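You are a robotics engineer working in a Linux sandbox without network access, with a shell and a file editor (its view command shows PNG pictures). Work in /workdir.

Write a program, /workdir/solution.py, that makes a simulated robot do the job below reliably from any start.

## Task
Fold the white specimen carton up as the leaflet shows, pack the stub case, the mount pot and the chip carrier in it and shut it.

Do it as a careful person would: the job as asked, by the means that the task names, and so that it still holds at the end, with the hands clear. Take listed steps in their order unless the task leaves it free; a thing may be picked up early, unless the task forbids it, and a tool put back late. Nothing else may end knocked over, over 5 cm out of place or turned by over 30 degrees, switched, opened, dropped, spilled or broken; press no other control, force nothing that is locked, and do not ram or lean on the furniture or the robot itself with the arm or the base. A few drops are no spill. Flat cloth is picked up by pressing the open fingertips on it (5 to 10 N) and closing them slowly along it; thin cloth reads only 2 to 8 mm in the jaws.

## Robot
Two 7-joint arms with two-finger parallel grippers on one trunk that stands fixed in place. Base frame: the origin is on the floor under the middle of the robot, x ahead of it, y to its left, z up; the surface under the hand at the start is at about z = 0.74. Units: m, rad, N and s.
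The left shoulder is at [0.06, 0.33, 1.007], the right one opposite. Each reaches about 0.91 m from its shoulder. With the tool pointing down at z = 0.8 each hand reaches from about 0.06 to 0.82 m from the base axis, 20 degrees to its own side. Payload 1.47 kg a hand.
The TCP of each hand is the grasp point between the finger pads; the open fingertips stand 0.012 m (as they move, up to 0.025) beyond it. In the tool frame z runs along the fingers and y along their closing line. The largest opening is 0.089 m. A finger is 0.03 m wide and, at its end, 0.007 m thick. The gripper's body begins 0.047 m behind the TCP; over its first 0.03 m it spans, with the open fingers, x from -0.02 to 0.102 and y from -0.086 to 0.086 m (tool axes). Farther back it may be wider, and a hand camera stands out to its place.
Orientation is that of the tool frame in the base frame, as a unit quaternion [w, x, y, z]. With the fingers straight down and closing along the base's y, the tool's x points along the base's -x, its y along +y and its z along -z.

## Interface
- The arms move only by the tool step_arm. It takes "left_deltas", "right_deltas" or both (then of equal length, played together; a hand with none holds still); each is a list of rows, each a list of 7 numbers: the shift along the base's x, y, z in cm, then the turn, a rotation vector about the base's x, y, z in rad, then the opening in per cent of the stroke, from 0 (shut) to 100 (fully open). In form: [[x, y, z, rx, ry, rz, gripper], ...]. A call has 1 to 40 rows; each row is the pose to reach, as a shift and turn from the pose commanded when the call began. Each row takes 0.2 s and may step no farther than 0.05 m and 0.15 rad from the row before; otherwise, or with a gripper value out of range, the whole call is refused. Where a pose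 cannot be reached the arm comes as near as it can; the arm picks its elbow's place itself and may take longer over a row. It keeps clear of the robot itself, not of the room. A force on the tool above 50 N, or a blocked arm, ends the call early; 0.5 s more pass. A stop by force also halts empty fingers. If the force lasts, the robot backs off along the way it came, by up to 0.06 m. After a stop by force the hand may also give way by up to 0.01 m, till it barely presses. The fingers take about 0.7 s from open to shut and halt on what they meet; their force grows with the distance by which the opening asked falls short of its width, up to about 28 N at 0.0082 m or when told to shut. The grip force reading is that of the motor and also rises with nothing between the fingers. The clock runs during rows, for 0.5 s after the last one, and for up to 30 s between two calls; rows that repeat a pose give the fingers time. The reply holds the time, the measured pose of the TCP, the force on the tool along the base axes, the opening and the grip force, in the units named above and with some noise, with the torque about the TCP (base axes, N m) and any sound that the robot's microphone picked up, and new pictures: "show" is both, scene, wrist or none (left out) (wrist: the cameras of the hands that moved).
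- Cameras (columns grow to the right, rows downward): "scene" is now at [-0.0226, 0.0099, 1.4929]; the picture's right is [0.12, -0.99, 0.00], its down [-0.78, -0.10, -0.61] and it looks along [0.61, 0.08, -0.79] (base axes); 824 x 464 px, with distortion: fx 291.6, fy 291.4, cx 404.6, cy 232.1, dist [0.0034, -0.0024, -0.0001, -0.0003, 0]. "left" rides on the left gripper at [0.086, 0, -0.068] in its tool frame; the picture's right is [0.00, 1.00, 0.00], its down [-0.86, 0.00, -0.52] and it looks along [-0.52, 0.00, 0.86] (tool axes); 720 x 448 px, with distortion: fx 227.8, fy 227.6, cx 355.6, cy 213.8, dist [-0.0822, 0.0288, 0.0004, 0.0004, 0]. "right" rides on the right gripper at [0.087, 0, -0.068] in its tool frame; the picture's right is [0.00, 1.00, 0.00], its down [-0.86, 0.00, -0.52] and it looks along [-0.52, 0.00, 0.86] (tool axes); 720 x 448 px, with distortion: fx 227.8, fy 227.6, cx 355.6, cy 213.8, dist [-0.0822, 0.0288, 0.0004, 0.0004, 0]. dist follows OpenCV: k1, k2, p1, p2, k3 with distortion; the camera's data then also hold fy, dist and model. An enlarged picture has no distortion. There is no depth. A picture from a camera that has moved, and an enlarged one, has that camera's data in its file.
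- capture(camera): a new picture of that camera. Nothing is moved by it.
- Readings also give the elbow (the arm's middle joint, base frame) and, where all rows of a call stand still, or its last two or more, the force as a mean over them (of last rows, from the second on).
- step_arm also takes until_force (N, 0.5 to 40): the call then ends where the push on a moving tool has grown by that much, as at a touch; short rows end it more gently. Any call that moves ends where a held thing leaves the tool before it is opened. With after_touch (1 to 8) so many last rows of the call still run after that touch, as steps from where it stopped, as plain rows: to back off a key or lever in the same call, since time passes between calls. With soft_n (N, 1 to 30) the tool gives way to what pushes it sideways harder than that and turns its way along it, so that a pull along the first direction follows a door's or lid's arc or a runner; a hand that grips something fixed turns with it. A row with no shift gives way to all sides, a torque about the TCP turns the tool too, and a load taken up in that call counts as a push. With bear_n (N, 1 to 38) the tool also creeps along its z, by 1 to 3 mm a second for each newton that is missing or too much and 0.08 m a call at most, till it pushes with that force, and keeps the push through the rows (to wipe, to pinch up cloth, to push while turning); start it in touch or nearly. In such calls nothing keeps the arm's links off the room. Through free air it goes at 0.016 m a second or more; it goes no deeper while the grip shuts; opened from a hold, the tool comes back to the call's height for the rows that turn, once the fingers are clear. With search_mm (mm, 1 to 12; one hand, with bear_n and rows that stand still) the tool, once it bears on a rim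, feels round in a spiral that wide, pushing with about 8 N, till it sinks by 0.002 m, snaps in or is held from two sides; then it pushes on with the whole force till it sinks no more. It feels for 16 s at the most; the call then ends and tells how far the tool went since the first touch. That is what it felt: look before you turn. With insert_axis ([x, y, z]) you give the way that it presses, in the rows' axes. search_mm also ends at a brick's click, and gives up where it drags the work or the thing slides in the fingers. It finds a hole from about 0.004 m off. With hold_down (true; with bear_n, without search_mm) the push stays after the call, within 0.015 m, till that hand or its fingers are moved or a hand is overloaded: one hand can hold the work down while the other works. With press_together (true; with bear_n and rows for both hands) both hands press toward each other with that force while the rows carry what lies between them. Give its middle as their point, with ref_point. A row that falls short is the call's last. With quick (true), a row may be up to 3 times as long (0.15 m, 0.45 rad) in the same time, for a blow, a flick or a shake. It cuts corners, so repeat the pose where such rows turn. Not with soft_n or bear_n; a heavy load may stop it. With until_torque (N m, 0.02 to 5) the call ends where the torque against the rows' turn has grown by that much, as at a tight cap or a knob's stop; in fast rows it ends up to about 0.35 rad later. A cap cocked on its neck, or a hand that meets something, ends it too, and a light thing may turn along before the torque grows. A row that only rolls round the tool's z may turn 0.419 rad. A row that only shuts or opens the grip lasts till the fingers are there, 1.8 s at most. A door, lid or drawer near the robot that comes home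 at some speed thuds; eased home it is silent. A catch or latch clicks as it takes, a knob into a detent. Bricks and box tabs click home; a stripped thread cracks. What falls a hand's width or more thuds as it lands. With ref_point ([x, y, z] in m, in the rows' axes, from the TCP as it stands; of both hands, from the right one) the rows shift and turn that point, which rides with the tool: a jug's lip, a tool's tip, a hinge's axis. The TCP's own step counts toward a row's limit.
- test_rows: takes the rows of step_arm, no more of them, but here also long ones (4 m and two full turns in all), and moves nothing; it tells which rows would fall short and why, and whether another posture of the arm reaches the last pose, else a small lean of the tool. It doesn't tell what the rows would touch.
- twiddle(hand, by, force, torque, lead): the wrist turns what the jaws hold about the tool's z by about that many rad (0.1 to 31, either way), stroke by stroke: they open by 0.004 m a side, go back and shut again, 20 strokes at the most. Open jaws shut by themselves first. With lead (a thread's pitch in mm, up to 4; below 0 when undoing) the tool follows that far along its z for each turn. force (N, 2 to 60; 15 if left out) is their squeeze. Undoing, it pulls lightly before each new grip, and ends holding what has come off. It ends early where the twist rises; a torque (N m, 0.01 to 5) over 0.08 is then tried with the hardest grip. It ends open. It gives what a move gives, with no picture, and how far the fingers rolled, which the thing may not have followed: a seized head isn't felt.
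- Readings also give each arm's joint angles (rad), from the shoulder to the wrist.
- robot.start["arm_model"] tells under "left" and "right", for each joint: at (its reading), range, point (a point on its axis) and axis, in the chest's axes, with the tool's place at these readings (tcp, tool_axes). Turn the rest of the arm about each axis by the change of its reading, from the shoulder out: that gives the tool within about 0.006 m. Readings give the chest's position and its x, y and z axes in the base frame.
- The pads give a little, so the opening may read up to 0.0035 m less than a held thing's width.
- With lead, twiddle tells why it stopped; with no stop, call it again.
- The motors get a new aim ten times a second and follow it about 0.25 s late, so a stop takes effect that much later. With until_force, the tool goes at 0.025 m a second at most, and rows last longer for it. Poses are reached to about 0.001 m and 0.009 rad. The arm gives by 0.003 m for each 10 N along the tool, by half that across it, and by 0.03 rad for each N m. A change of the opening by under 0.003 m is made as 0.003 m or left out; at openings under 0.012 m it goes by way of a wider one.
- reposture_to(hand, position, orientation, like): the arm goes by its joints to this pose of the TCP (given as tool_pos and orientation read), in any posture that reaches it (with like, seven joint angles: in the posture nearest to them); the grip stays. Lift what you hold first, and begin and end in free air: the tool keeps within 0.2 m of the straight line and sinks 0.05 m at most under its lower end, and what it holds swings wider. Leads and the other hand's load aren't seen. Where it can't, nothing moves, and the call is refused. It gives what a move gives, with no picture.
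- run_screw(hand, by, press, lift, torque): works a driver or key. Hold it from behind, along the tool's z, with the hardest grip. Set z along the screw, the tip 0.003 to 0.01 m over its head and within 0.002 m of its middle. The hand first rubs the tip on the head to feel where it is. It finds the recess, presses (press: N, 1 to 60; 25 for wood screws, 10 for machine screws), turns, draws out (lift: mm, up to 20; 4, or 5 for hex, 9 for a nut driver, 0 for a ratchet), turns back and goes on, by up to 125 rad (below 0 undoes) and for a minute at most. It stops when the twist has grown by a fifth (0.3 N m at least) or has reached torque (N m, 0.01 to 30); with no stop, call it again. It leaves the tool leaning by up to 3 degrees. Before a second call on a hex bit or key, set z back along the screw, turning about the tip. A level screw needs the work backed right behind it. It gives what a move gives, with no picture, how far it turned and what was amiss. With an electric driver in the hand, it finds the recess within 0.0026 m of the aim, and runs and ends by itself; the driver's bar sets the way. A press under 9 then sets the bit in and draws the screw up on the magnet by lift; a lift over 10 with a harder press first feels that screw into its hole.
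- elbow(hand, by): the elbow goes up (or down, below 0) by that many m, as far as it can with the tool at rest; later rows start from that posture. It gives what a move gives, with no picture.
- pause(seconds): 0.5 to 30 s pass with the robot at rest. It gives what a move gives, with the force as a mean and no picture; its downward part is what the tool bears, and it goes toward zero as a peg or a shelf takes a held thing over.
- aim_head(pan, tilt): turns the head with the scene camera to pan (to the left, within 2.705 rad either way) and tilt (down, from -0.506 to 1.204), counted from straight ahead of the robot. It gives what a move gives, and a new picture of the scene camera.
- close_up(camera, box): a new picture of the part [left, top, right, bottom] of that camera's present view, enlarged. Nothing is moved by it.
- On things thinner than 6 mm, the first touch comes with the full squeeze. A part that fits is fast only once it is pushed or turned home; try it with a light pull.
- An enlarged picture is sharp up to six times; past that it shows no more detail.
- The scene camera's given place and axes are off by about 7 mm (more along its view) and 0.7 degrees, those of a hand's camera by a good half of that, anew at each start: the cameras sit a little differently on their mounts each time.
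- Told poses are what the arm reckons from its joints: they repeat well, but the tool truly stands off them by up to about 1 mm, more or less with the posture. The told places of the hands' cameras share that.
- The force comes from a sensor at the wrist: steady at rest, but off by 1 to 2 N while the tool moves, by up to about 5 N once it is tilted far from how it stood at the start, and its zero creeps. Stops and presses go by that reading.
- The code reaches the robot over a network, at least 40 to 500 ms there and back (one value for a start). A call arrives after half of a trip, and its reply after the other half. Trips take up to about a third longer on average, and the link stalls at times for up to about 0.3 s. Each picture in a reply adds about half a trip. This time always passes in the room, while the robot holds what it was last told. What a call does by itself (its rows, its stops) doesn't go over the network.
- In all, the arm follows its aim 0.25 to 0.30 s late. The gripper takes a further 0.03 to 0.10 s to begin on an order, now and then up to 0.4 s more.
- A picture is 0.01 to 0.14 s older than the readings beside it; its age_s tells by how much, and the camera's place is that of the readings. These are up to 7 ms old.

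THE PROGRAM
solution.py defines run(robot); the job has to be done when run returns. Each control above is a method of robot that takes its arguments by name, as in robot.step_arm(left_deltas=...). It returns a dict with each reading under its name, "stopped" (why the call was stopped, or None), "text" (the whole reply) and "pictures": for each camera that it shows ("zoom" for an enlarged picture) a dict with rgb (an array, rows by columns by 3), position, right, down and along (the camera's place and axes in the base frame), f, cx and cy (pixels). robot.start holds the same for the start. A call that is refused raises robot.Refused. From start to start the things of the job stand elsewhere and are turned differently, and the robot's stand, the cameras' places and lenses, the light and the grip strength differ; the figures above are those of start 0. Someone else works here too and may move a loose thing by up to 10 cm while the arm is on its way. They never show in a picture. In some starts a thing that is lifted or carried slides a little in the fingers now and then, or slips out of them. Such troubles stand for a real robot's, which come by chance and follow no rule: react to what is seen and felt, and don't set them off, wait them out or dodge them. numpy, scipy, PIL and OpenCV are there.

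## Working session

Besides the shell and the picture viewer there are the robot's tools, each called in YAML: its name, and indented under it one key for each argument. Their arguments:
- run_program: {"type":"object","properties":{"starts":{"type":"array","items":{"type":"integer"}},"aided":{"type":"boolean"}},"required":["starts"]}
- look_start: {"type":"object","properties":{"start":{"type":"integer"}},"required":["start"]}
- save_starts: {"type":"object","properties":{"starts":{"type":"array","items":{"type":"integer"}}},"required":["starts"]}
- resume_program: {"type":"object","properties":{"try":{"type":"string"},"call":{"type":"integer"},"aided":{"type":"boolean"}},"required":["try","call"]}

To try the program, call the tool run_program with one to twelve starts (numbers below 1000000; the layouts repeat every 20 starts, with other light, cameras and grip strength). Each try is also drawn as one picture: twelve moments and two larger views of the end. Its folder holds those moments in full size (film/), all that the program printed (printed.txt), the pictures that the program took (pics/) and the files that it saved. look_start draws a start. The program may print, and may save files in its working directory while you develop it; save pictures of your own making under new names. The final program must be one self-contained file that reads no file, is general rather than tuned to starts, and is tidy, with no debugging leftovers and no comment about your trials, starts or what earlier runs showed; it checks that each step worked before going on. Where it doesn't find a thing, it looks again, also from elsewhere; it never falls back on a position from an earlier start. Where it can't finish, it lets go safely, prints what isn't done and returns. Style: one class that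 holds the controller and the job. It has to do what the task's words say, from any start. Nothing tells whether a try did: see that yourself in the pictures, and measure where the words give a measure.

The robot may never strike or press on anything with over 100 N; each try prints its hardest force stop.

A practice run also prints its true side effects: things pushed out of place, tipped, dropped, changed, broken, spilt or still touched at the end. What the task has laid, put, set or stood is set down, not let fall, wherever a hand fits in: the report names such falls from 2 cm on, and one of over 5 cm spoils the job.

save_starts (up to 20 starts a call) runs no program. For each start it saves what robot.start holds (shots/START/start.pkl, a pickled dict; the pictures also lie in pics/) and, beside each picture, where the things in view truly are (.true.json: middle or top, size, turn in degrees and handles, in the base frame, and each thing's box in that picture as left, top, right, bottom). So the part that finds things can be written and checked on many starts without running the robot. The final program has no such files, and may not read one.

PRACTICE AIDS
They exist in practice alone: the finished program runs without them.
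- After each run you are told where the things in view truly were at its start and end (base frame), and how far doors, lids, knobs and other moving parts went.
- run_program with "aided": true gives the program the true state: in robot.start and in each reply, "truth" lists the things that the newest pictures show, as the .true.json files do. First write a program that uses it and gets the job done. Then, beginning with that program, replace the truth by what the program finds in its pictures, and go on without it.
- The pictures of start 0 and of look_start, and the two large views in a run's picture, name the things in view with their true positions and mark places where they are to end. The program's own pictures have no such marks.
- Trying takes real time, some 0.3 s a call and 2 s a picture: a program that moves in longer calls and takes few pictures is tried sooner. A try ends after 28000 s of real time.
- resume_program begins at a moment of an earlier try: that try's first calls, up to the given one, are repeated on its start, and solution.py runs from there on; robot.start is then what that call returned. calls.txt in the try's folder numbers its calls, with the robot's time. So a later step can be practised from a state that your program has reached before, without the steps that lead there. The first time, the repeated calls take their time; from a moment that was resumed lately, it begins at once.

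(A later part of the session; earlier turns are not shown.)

```bash
cd /workdir/src; cat e_pack.py f_job.py; cat dev0.py y0.py y1.py
```

```text
    # ------------------------------------------------------------------ packing

    def seek(self, name):
        """Look for an item all over the table, enlarged and then from above the carton."""
        self.survey()
        for hand, y in ((LEFT, 180), (RIGHT, -80)):
            if name not in self.places:
                self.travel(hand, (40, y), tool(NEAR, (-10, 0)), z=200)
                self.spot(self.look(hand), name)
                self.park(hand)
        if name not in self.places:
            raise Failed(f'the {name} is not seen')

    def choose_grasp(self, name, hands):
        """The hand and its rotation (in the carton's frame) that take an item with most room to spare."""
        place = self.places[name]
        half_length, half_width, _, radius, _ = ITEMS[name]
        tip = point(self.to_carton(point(place)), GRIP)
        fingers = np.array([(x, sign * y, 0) for x in (-15, 0, 15) for y in (half_width + 5, half_width + 21)
                            for sign in (1, -1)])
        options = []
        for spin in range(0, 360, 15 if radius == half_width else 90 if half_length == half_width else 180):
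            camera = turn(UP, place[2] - self.yaw + spin)[:2, 0]
            for lean, tilt in product(range(-24, 25, 4), (0, -3, 3, -6, 6)):
                rotation = tool(camera, lean * camera + tilt * camera[::-1] * [-1, 1])
                low, high = tip + fingers @ rotation.T, tip + HULL @ rotation.T
                gaps = np.r_[self.clearance(self.to_world(low), name), np.abs(np.abs(low[:, :2]).max(1) - 79) - 4,
                             self.on_map(self.room, self.to_world(high)),
                             np.maximum(np.abs(high[:, 0]) - 85, high[:, 2] - 52)]
                for hand in hands:
                    away = np.linalg.norm(place[:2] - 1000 * (self.chest + self.arms[hand]['point'][0])[:2])
                    if camera @ EASY[hand] > -0.3:
                        options.append((np.maximum(0, 8 - gaps).max() * 10 + abs(lean) + 4 * abs(tilt) + away / 15
                                        - 5 * camera @ EASY[hand], hand, rotation))
        for cost, hand, rotation in sorted(options, key=lambda option: option[0]):
            if self.reaches(hand, self.pose(tip, rotation, 2 * half_width)):
                self.debug = cost
                return hand, rotation
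        raise Failed(f'the {name} is out of reach')

    def pick(self, name, hand):
        """Come over an item, following it if it has been moved, and lift it. Returns the hand's rotation."""
        width = 2 * ITEMS[name][1]

        def over(z, opening=width + 18):
            return self.pose(point(self.to_carton(point(self.places[name])), z), rotation, opening)

        z = 110
        for _ in range(7):
            rotation = self.choose_grasp(name, [hand])[1]
            self.move(hand, [self.shifted(hand, UP * max(0, z - self.tip(hand)[2])), over(z)], step=25)
            before = self.places[name]
            seen = self.spot(self.look(hand), name, before)
            still = seen and np.linalg.norm((self.places[name] - before)[:2]) < 8
            self.note('seen %s' % np.round(self.places[name] - before))
            if still and z < 100:
                break
            if not seen and z > 110:
                raise Failed(f'the {name} is not where it was')
            z = 55 if still else 110 if seen else 170
        else:
            raise Failed(f'the {name} does not stay in one place')
        rotation = self.choose_grasp(name, [hand])[1]
        self.move(hand, [over(55), over(30)], step=10)
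        if self.move(hand, [over(GRIP)], until_force=8):
            raise Failed(f'the fingers do not get round the {name}')
        self.move(hand, [over(GRIP, width)] + [(*over(GRIP, width)[:2], width - 9)] * 3)
        self.note('gripped')
        if not self.grips(name, hand):
            self.move(hand, [over(GRIP)] * 3)
            raise Failed(f'the {name} is not in the fingers')
        self.move(hand, [self.shifted(hand, UP * 72)], step=12)
        return rotation

    def grips(self, name, hand):
        return abs(self.opening(hand) - 2 * ITEMS[name][1] + 1) < 5

    def set_down(self, name, hand):
        """Lower the item in the hand till it stands, and leave it there."""
        self.move(hand, [self.shifted(hand, UP * (GRIP - 4 - self.tip(hand)[2]))], until_force=5)
        self.note('down')
        self.move(hand, [self.shifted(hand, opening=2 * ITEMS[name][1] + 8)] * 3)
        self.move(hand, [self.shifted(hand, UP * rise) for rise in (25, 100 - self.tip(hand)[2])], step=12)

    def is_packed(self, name):
        """Whether an item stands in its place, clear of where the lid's wings and flap will go."""
        rim = self.to_carton(self.footprint(name, self.places[name]))[:, :2]
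        return np.abs(rim - [0, 2]).max() < 69 and np.linalg.norm(rim.mean(0) - ITEMS[name][4]) < 12

    def pack(self, name):
        slot = ITEMS[name][4]
        if name not in self.places:
            self.seek(name)
        if self.is_packed(name):
            return
        hand = self.choose_grasp(name, (LEFT, RIGHT))[0]
        self.park(OTHER[hand])
        self.travel(hand, slot, tool(EASY[hand]), 2 * ITEMS[name][1] + 18)
        self.locate()
        lean = np.degrees(np.arcsin(self.pick(name, hand)[2, 0]))
        rotation, lifted = tool(EASY[hand], -lean * np.array(EASY[hand])), self.aim[hand]

        def carry(z):
            self.move(hand, [(*self.pose(point(slot, z), rotation, self.opening(hand))[:2], lifted[2])], step=20)
            if not self.grips(name, hand):
                raise Failed(f'the {name} has slipped out')

        del self.places[name]
        try:
            carry(GRIP + 72)
            self.note('carried')
            self.locate()
            carry(GRIP + 35)
        except Failed:
            if self.grips(name, hand):
                self.move(hand, [lifted], step=20)
                self.set_down(name, hand)
            raise
        self.set_down(name, hand)
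        if not (self.spot(self.look(hand), name, self.to_world(point(slot))) and self.is_packed(name)):
            raise Failed(f'the {name} is not in its place')
        self.note('packed')

    # ------------------------------------------------------------------ getting ready

    def find_carton(self):
        """Search the whole table with the arms aside, from other angles too if need be."""
        self.park()
        for pan in (0.0, 0.3, -0.3):
            self.call('aim_head', pan=pan, tilt=0.95)
            view = self.look('scene')
            self.search(view)
            if self.fit([view], (6, 3, 2)) > 0.45:
                return view
        raise Failed('the carton is not seen')

    def calibrate(self):
        """Feel the table's height, then learn from the flat blank how the cameras really sit."""
        self.travel(RIGHT, (0, 0), tool(BACK))
        self.move(RIGHT, [self.pose([0, 0, 35], tool(BACK))])
        if not self.move(RIGHT, [self.pose([0, 0, -35], tool(BACK))], until_force=3):
            raise Failed('the table is not felt')
        if abs(self.tip(RIGHT)[2] - CARD + 1) > 3:
            self.origin[2] += self.tip(RIGHT)[2] - CARD + 1
        self.note('table')
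        views = []
        for camera in (BACK, FAR, FRONT):
            self.travel(RIGHT, (0, -100), tool(camera), z=120)
            self.travel(LEFT, (0, 230), tool(camera), z=120)
            views += [self.look(LEFT), self.look(RIGHT)]
        self.park()
        views.append(self.look('scene'))
        if self.fit(views, (24, 12, 6, 3, 2), (LEFT, RIGHT, 'scene')) < 0.7:
            self.mounts = {camera: np.zeros(6) for camera in self.mounts}
            raise Failed('the pictures of the blank do not agree')

    def survey(self):
        """With the arms aside, find the items and map the table."""
        self.park()
        view = self.look('scene')
        region = np.array([(self.origin[0] + x, y, self.origin[2]) for x in (-80, 340) for y in (-300, 340)])
        enlarged = self.look('scene', region)
        for name in ITEMS:
            self.spot(enlarged, name)
        self.map_table(view)

    def drawbacks(self, poses):
        """For poses (x, y, turn) of the carton: how badly it would lie for folding, and what it sweeps on the way."""
        def carried(points, poses):
            s, c = sincos(poses[:, 2:])
            return np.stack([poses[:, :1] + c * points[:, 0] - s * points[:, 1],
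                             poses[:, 1:2] + s * points[:, 0] + c * points[:, 1]], -1)

        now = np.r_[self.origin[:2], self.yaw]
        rim = np.vstack([points[0, ::8, :2] for points in RIMS.values()])
        overhang = np.maximum(0, 10 - self.on_map(self.support, carried(BEARING, poses))).max(1)
        edges = self.on_map(self.support, carried(LIFTED, poses))
        snagging = (np.clip(np.minimum(edges + 10, 24 - edges), 0, 6) + 0.4 * (edges < 0)).max(1)
        crowding = np.maximum(0, 14 - self.clearance(carried(np.vstack([WORK_ROOM, rim]), poses))).max(1)
        sweeping = np.max([np.maximum(0, 2 - self.clearance(carried(rim, now + u * (poses - now)))).max(1)
                           for u in (0.15, 0.3, 0.45, 0.6, 0.8)], axis=0)
        stretch = (np.abs((poses - [440, -95, 0]) / [85, 55, 8]) ** 3).sum(1)
        return overhang / 3 + snagging + (crowding / 5) ** 2 + stretch + sweeping / 3

    def drag(self, goal):
        """Slide the carton over the table with a finger of each hand pressed on it."""
        rotation = tool(FAR)
        left = max(range(150, 241, 15),
                   key=lambda y: y + 9 * min(15, self.on_map(self.support, self.to_world([[0, y, 0]]))[0]))
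        spots = {LEFT: (0, left), RIGHT: (0, -160 if self.angles['front'] < 10 else -20)}
        for hand, spot in spots.items():
            self.travel(hand, spot, rotation)
        self.locate()
        for hand, spot in spots.items():
            self.move(hand, [self.pose(point(spot, 12), rotation)])
            self.move(hand, [self.pose(point(spot, -5), rotation)], until_force=2)
        push = dict(bear_n=18, insert_axis=[0, 0, -1])
        self.move_both({hand: self.stay(hand, 5) for hand in spots}, **push)
        tips, ways = {hand: self.tip(hand) for hand in spots}, {hand: [] for hand in spots}
        way = goal - np.r_[self.origin[:2], self.yaw]
        beyond = 1 + 4 / max(4, np.linalg.norm(way * [1, 1, 3.5]))  # the fingers give, so the carton lags
        for *self.origin[:2], self.yaw in goal + np.outer(np.r_[np.linspace(0, beyond, 25)[1:], beyond] - 1, way):
            for hand in spots:
                ways[hand].append(self.pose(tips[hand], rotation))
        self.move_both(ways, **push)
        self.move_both({hand: [self.shifted(hand, rise * UP) for rise in (15, 110)] for hand in spots}, step=12)
        self.note('dragged')
        self.locate((40, 24, 12, 6, 3, 2))

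    def lay_out(self):
        """Bring the carton to where it lies well on the table with room round it, in reach of both hands."""
        self.survey()
        poses = np.mgrid[330:561:5, -170:-15:8, -9:10:3].reshape(3, -1).T.astype(float)
        for _ in range(3):
            costs = self.drawbacks(np.vstack([poses, np.r_[self.origin[:2], self.yaw]]))
            self.note('costs %.1f %.1f %s' % (costs[-1], costs.min(), poses[costs[:-1].argmin()]))
            if costs[-1] < costs.min() + 1.5:
                break
            self.drag(poses[costs.argmin()])

    def get_ready(self):
        self.find_carton()
        self.calibrate()
        self.lay_out()

    # ------------------------------------------------------------------ the job

    def let_go(self):
        """Ease off, leave what is held and take the hands out of the way."""
        for hand in list(self.pressing):
            self.release(hand)
        self.park()

    def attempt(self, title, step, *arguments):
        """Do a step. After a mishap, let go, find the carton anew and try again."""
        for count in range(3):
            try:
                if count and self.room is not None:
                    self.places.clear()
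                    self.find_carton()
                    self.lay_out()
                step(*arguments)
                return True
            except (Failed, self.robot.Refused) as trouble:
                print(f'{title}: {trouble}')
                self.note('FAILED %s' % trouble)
                self.let_go()
        return False

    def run(self):
        steps = [('find the blank and lay it out', self.get_ready),
                 *((f'fold the {name}', self.fold_flap, name) for name in ('far side', 'near side')),
                 *((f'fold the {end} ears', self.fold_ears, end) for end in ('front', 'back')),
                 ('roll the front wall over and lock its tabs', self.fold_front),
                 *((f"fold the lid's {name}", self.fold_flap, name) for name in ('far wing', 'near wing', 'flap')),
                 *((f'pack the {name}', self.pack, name) for name in ITEMS),
                 ('shut the lid', self.shut_lid)]
        while steps and self.attempt(*steps[0]):
            del steps[0]
        self.let_go()
        print('Not done: ' + '; '.join(step[0] for step in steps) if steps else 'The carton is packed and shut.')


def run(robot):
    CartonJob(robot).run()

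import pickle, time
NAMES={'left side':'near side','right side':'far side','left front ear':'near front ear','right front ear':'far front ear','left back ear':'near back ear','right back ear':'far back ear','front wall':'front','wall top':'top','inner wall':'inner','back wall':'back','lid':'lid','lid flap':'flap','left lid wing':'near wing','right lid wing':'far wing'}
SH={'near side':'ns','far side':'fs','near front ear':'nfe','far front ear':'ffe','near back ear':'nbe','far back ear':'fbe','front':'fw','top':'wt','inner':'iw','back':'bw','lid':'lid','flap':'lf','near wing':'nw','far wing':'fwg'}
class Dev(CartonJob):
    def __init__(s,robot):
        s.T={}; s.fresh=set(); s.ncall=0; s.logf=open('log.txt','w'); s.tracef=open('trace.txt','w'); s.nrec=0; s.t0=time.time(); s.shots=[]
        s.eat(robot.start); CartonJob.__init__(s,robot)
    def eat(s,r):
        if r.get('truth'):
            s.fresh=set()
            for t in r['truth']:
                n=t['name'].replace('white specimen carton ',''); n=NAMES.get(n,n); s.T[n]=t; s.fresh.add(n)
    def call(s,control,**a):
        s.ncall+=1; r=CartonJob.call(s,control,**a); s.eat(r)
        if r.get('stopped') and 'changed by as much' not in r['stopped']: s.log('  !stop',r['stopped'][:110])
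        for l in r['text'].split('\n'):
            if 'heard' in l or 'out of reach' in l or 'other arm' in l: s.log('  !',l[:160])
        if control=='step_arm':
            o=' '.join('%s%s F%s w%.1f'%(h[0].upper(),np.round(s.tip(h),1).tolist(),np.round(s.force(h),1).tolist(),s.opening(h)) for h in(LEFT,RIGHT) if h+'_deltas' in a or h in s.pressing)
            print(('c%d t%.1f '%(s.ncall,r['time'])+o+' '+' '.join('%s=%s'%(k[:5],v) for k,v in a.items() if k in('bear_n','until_force'))).replace(', ',','),file=s.tracef,flush=True)
        return r
    def log(s,*a): print(*a,file=s.logf,flush=True); print('   ',*a,file=s.tracef,flush=True)
    def true_pose(s):
        if 'white specimen carton' not in s.T: return None
        c=s.T['white specimen carton']; yaw=np.radians(c['yaw'])
        K={'front':(0,-81.7),'back':(0,81.7),'near side':(-81.5,0),'far side':(81.5,0)}
        if abs(s.T.get('back',{}).get('now',9))<0.5 and abs(s.T.get('lid',{}).get('now',9))<0.5: K['lid']=(0,130); K['flap']=(0,283)
        A=[(0,0)];Q=[c['centre'][:2]]
        for n,k in K.items():
            if n in s.fresh: A.append(k);Q.append(s.T[n]['pivot'][:2])
        A=np.array(A,float);Q=1000*np.array(Q)
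        if len(A)>2:
            a=A-A.mean(0);q=Q-Q.mean(0); y2=np.arctan2((a[:,0]*q[:,1]-a[:,1]*q[:,0]).sum(),(a*q).sum())
            yaw=np.clip(y2,yaw-0.0087,yaw+0.0087)
        yaw=np.degrees(yaw); return np.r_[Q.mean(0)-turn(UP,yaw)[:2,:2]@A.mean(0),yaw]
    def true_angles(s): return {n:s.T[n]['now'] for n in SH if n in s.T}
    def note(s,tag):
        p=s.true_pose(); o='%-11s c%d t%.0f'%(tag,s.ncall,s.reply['time'])
        for h in(LEFT,RIGHT): o+=' %s%s F%s w%.0f'%(h[0].upper(),np.round(s.tip(h)).astype(int).tolist(),np.round(s.force(h)).astype(int).tolist(),s.opening(h))
        if p is not None:
            o+=' | %.0f,%.0f,%.1f t%s '%(*s.to_carton([p[0],p[1],740])[:2],p[2]-s.yaw,s.T['white specimen carton'].get('tilt'))
            o+=' '.join('%s%s%.0f'%(SH[n],'=' if n in s.fresh else '~',v) for n,v in s.true_angles().items() if abs(v)>1)
        s.log(o.replace(', ',','))
    def record(s,pics,tag=''):
        s.nrec+=1
        P={k:{a:(b if a!='rgb' else cv2.imencode('.png',b)[1]) for a,b in v.items()} for k,v in pics.items()}
        pickle.dump(dict(pics=P,pose=s.true_pose(),angles=s.true_angles(),fresh=set(s.fresh),truth=dict(s.T),tag=tag,est=(s.origin.copy(),s.yaw,dict(s.angles)),before=getattr(s,"before",None),places=dict(s.places),mounts=dict(s.mounts),reply={k:v for k,v in s.reply.items() if k not in('pictures','truth')},ncall=s.ncall),open('rec%03d.pkl'%s.nrec,'wb'))
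class Y(Dev):
    """vision-driven; the truth is only logged"""
    def look(s,camera,at=None):
        v=CartonJob.look(s,camera,at); s.shots.append((camera if at is None else 'zoom',s.raw)); return v
    def call(s,control,**a):
        r=Dev.call(s,control,**a)
        if control in('capture','close_up'): s.raw=list(r['pictures'].values())[0]
        return r
    def flush(s,tag):
        P={}
        for c,p in s.shots:
            while c in P: c+="'"
            P[c]=p
        s.record(P,tag); s.shots=[]
    def fit(s,views,*a,**k):
        est=(s.origin.copy(),s.yaw,dict(s.angles),set(s.loose)); q=CartonJob.fit(s,views,*a,**k); p=s.true_pose(); s.before=est; s.flush('fit')
        if p is not None:
            e=np.r_[s.to_carton([p[0],p[1],740])[:2],p[2]-s.yaw]; A=s.true_angles()
            bad=' '.join('%s%+.0f'%(SH[n],s.angles[n]-A[n]) for n in A if n in s.fresh and abs(s.angles[n]-A[n])>6)
            s.log('  fit r%d q%.2f %s %s'%(s.nrec,q,np.round(e,1).tolist(),bad))
        else: s.log('  fit r%d q%.2f'%(s.nrec,q))
        return q
    def spot(s,view,name,near=None):
        ok=CartonJob.spot(s,view,name,near); T=s.T.get(name)
        if s.shots: s.flush('spot')
        if ok and T: m=180 if name[0]=='s' else 90; f=s.places[name]; s.log('  spot r%d'%s.nrec,name[:4],np.round(np.r_[f[:2]-1000*np.array(T['centre'][:2]),0 if name[0]=='m' else (f[2]-T['yaw']+m/2)%m-m/2],1).tolist(),'tilt',T.get('tilt'))
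        else: s.log('  spot r%d'%s.nrec,name[:4],ok,[round(d[1],1) for d in s.debug[::4]])
        return ok
    def fold_angle(s,views,name):
        s.before=(s.origin.copy(),s.yaw,dict(s.angles),set(s.loose)); a=CartonJob.fold_angle(s,views,name); s.flush('angle '+name); t=s.true_angles().get(name)
        s.log('  angle r%d %s %.0f true %s%s'%(s.nrec,name,a,t,'' if name in s.fresh else ' stale'))
        return a
    def attempt(s,title,*a):
        s.log('#',title,'c%d'%s.ncall); pickle.dump({k:getattr(s,k) for k in STATE},open('state%03d.pkl'%s.ncall,'wb'))
        return CartonJob.attempt(s,title,*a)
    def let_go(s):
        s.fails=getattr(s,'fails',0)+1
        if s.fails>=MAXFAIL: raise SystemError('stop')
        CartonJob.let_go(s)
STATE=('aim','origin','yaw','angles','loose','mounts','places','support','room','clicks')
MAXFAIL=4
def guarded(s,f):
    try: f()
    except SystemError: pass
    except Exception:
        import traceback; s.note('EXC'); s.log(traceback.format_exc()[-500:])
    s.note('end'); s.log('real %.0f'%(time.time()-s.t0))
def run(robot):
    s=Y(robot); guarded(s,s.run)
def run(robot):
    s=Y(robot); restore(s,False); s.ncall=120
    def f():
        s.aim[LEFT]=(*s.aim[LEFT][:2],0); s.aim[RIGHT]=(*s.aim[RIGHT][:2],0); s.pressing[LEFT]=np.zeros(3)
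        hand=RIGHT; hinge,out,length,rotation=point((81.5,0)),point(FAR),49,tool(BACK)
        def see(t): s.look(hand); s.flush(t); s.note(t)
        def beside(radius,z): return s.pose(hinge+out*(radius+6)+UP*z,rotation)
        s.move(hand,[beside(length+4,8)]); s.move(hand,[beside(length+4,-2)],until_force=2)
        z=s.tip(hand)[2]; z=z-2.5 if z>-1.5 else -2
        s.move(hand,[beside(length+4,z),beside(length-2,z)],step=2.5)
        push=dict(bear_n=14,insert_axis=(-s.axes@out).tolist())
        s.move(hand,s.stay(hand,3),**push)
        arc=[length*(UP*a-out*(1-c)) for a,c in zip(*sincos(np.linspace(0,50,21)[1:]))]
        s.move(hand,[s.shifted(hand,x) for x in arc],**push); see('arc')
        s.move(hand,[s.shifted(hand,30*out)],step=10); s.sync(hand); see('off')
    guarded(s,f)
```

```bash
cd /workdir/dev; cat embed.py sum.sh off.py rec.py
```

```text
# embed.py RUN NCALL -> src/st.py : state saved at the start of a step (or est of rec: rNN)
import sys,pickle,base64,zlib,numpy as np
run,c=sys.argv[1:3]
S=pickle.load(open('/workdir/runs/%s/state%03d.pkl'%(run,int(c)),'rb'))
if len(sys.argv)>3:
    r=pickle.load(open('/workdir/runs/%s/rec%03d.pkl'%(run,int(sys.argv[3])),'rb')); S['origin'],S['yaw'],S['angles']=r['est']
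for k in('support','room'): S[k]=np.clip(S[k],-120,120).astype(np.int8)
open('/workdir/src/st.py','w').write('import base64,zlib\ndef restore(s,aim=True):\n    S=pickle.loads(zlib.decompress(base64.b64decode(%r)))\n    for k in("support","room"): S[k]=S[k].astype(np.float32)\n    if not aim: del S["aim"]\n    s.__dict__.update(S); s.ncall=%d\n'%(base64.b64encode(zlib.compress(pickle.dumps(S))).decode(),int(c)))
#!/bin/bash
# sum.sh RUN : one-line-per-step digest
for f in /workdir/runs/$1*/log.txt; do echo "== $f"; grep -v -E "^ (deep|eased)|held thing" $f | sed -E 's/ t[0-9]+ L\[.*\| / /; s/ (ns|fs|nfe|ffe|nbe|fbe|fw|wt|iw|bw|lid|lf|nw|fwg)[=~]-?[0-9]+//g; s/, /,/g; s/^ +//; s/  +/ /g; s/ t0 ?$//; s/ +$//' | tr '\n' '|' | sed 's/|#/\n#/g'; echo; done
import sys,subprocess,pickle,numpy as np,cv2,time
from rec import *
src=''
h=open('/workdir/src/a_head.py').read(); i=h.index('def turn(')
src=h[:i]+open('/workdir/src/a_model.py').read()+h[i:]
import os
for f in('b_ctrl.py','c_see.py','d_fold.py','e_pack.py','f_job.py'):
    if os.path.exists('/workdir/src/'+f): src+=open('/workdir/src/'+f).read()
exec(compile(src,'sol','exec'))
class Rb: start=pickle.load(open('/workdir/shots/0/start.pkl','rb'))
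class Off(CartonJob):
    def __init__(s): CartonJob.__init__(s,Rb)
    def call(s,c,camera,box=None): return {'pictures':{camera:s.pic,'zoom':s.pic}}
    def note(s,*a): pass
    def views(s,r,cams=None):
        V=[]
        for c,s.pic in r['pics'].items():
            c=c.strip("'")
            if not cams or c in cams: V.append(s.look('scene',s.to_world([[0,0,0],[9,9,9]])) if c=='zoom' else s.look(c))
        return V
    def load(s,r,before=False):
        s.mounts=dict(r['mounts']); e=r['before'] if before else r['est']; s.origin=e[0].copy(); s.yaw=e[1]; s.angles=dict(e[2]); s.loose=set(r['before'][3]); s.places=dict(r['places'])
    def err(s,p): return np.r_[(s.origin[:2]-p[:2])@s.axes[:2,:2],s.yaw-p[2]]
    def draw(s,v,k=2,reach=3):
        im=cv2.resize(v['rgb'].astype(np.uint8),None,fx=k,fy=k,interpolation=cv2.INTER_CUBIC); idx,t,n,ex=s.edges(v,reach); px=s.project(v,s.outline(v)[0])
        for j,p in enumerate(px):
            if ex[j] or j in idx: cv2.circle(im,tuple(np.round((p+.5)*k-.5).astype(int).tolist()),1,(0,255,0) if j in idx else (255,0,0),-1)
        return im
np.set_printoptions(precision=2,suppress=True,linewidth=200)
if __name__=='__main__':
    for n,P in PANELS.items():
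        o=np.array(P[3]); print(n,np.sign((o[:,0]*np.roll(o[:,1],-1)-o[:,1]*np.roll(o[:,0],-1)).sum()),end='; ')
import pickle,glob,cv2,numpy as np
def load(f):
    r=pickle.load(open(f,'rb'))
    for p in r['pics'].values(): p['rgb']=cv2.imdecode(p['rgb'],1)
    return r
def recs(run): return [load(f) for f in sorted(glob.glob('/workdir/runs/%s/rec*.pkl'%run))]
def sheet(ims,cols,w,out='/tmp/m.png'):
    h=int(w*448/720); rows=(len(ims)+cols-1)//cols; W=np.zeros((rows*h,cols*w,3),np.uint8)
    for i,(t,im) in enumerate(ims):
        im=cv2.resize(im,(w,h),interpolation=cv2.INTER_AREA); cv2.putText(im,t,(3,14),0,0.45,(255,255,0),1); W[i//cols*h:(i//cols+1)*h,i%cols*w:(i%cols+1)*w]=im
    cv2.imwrite(out,W[...,::-1])
```

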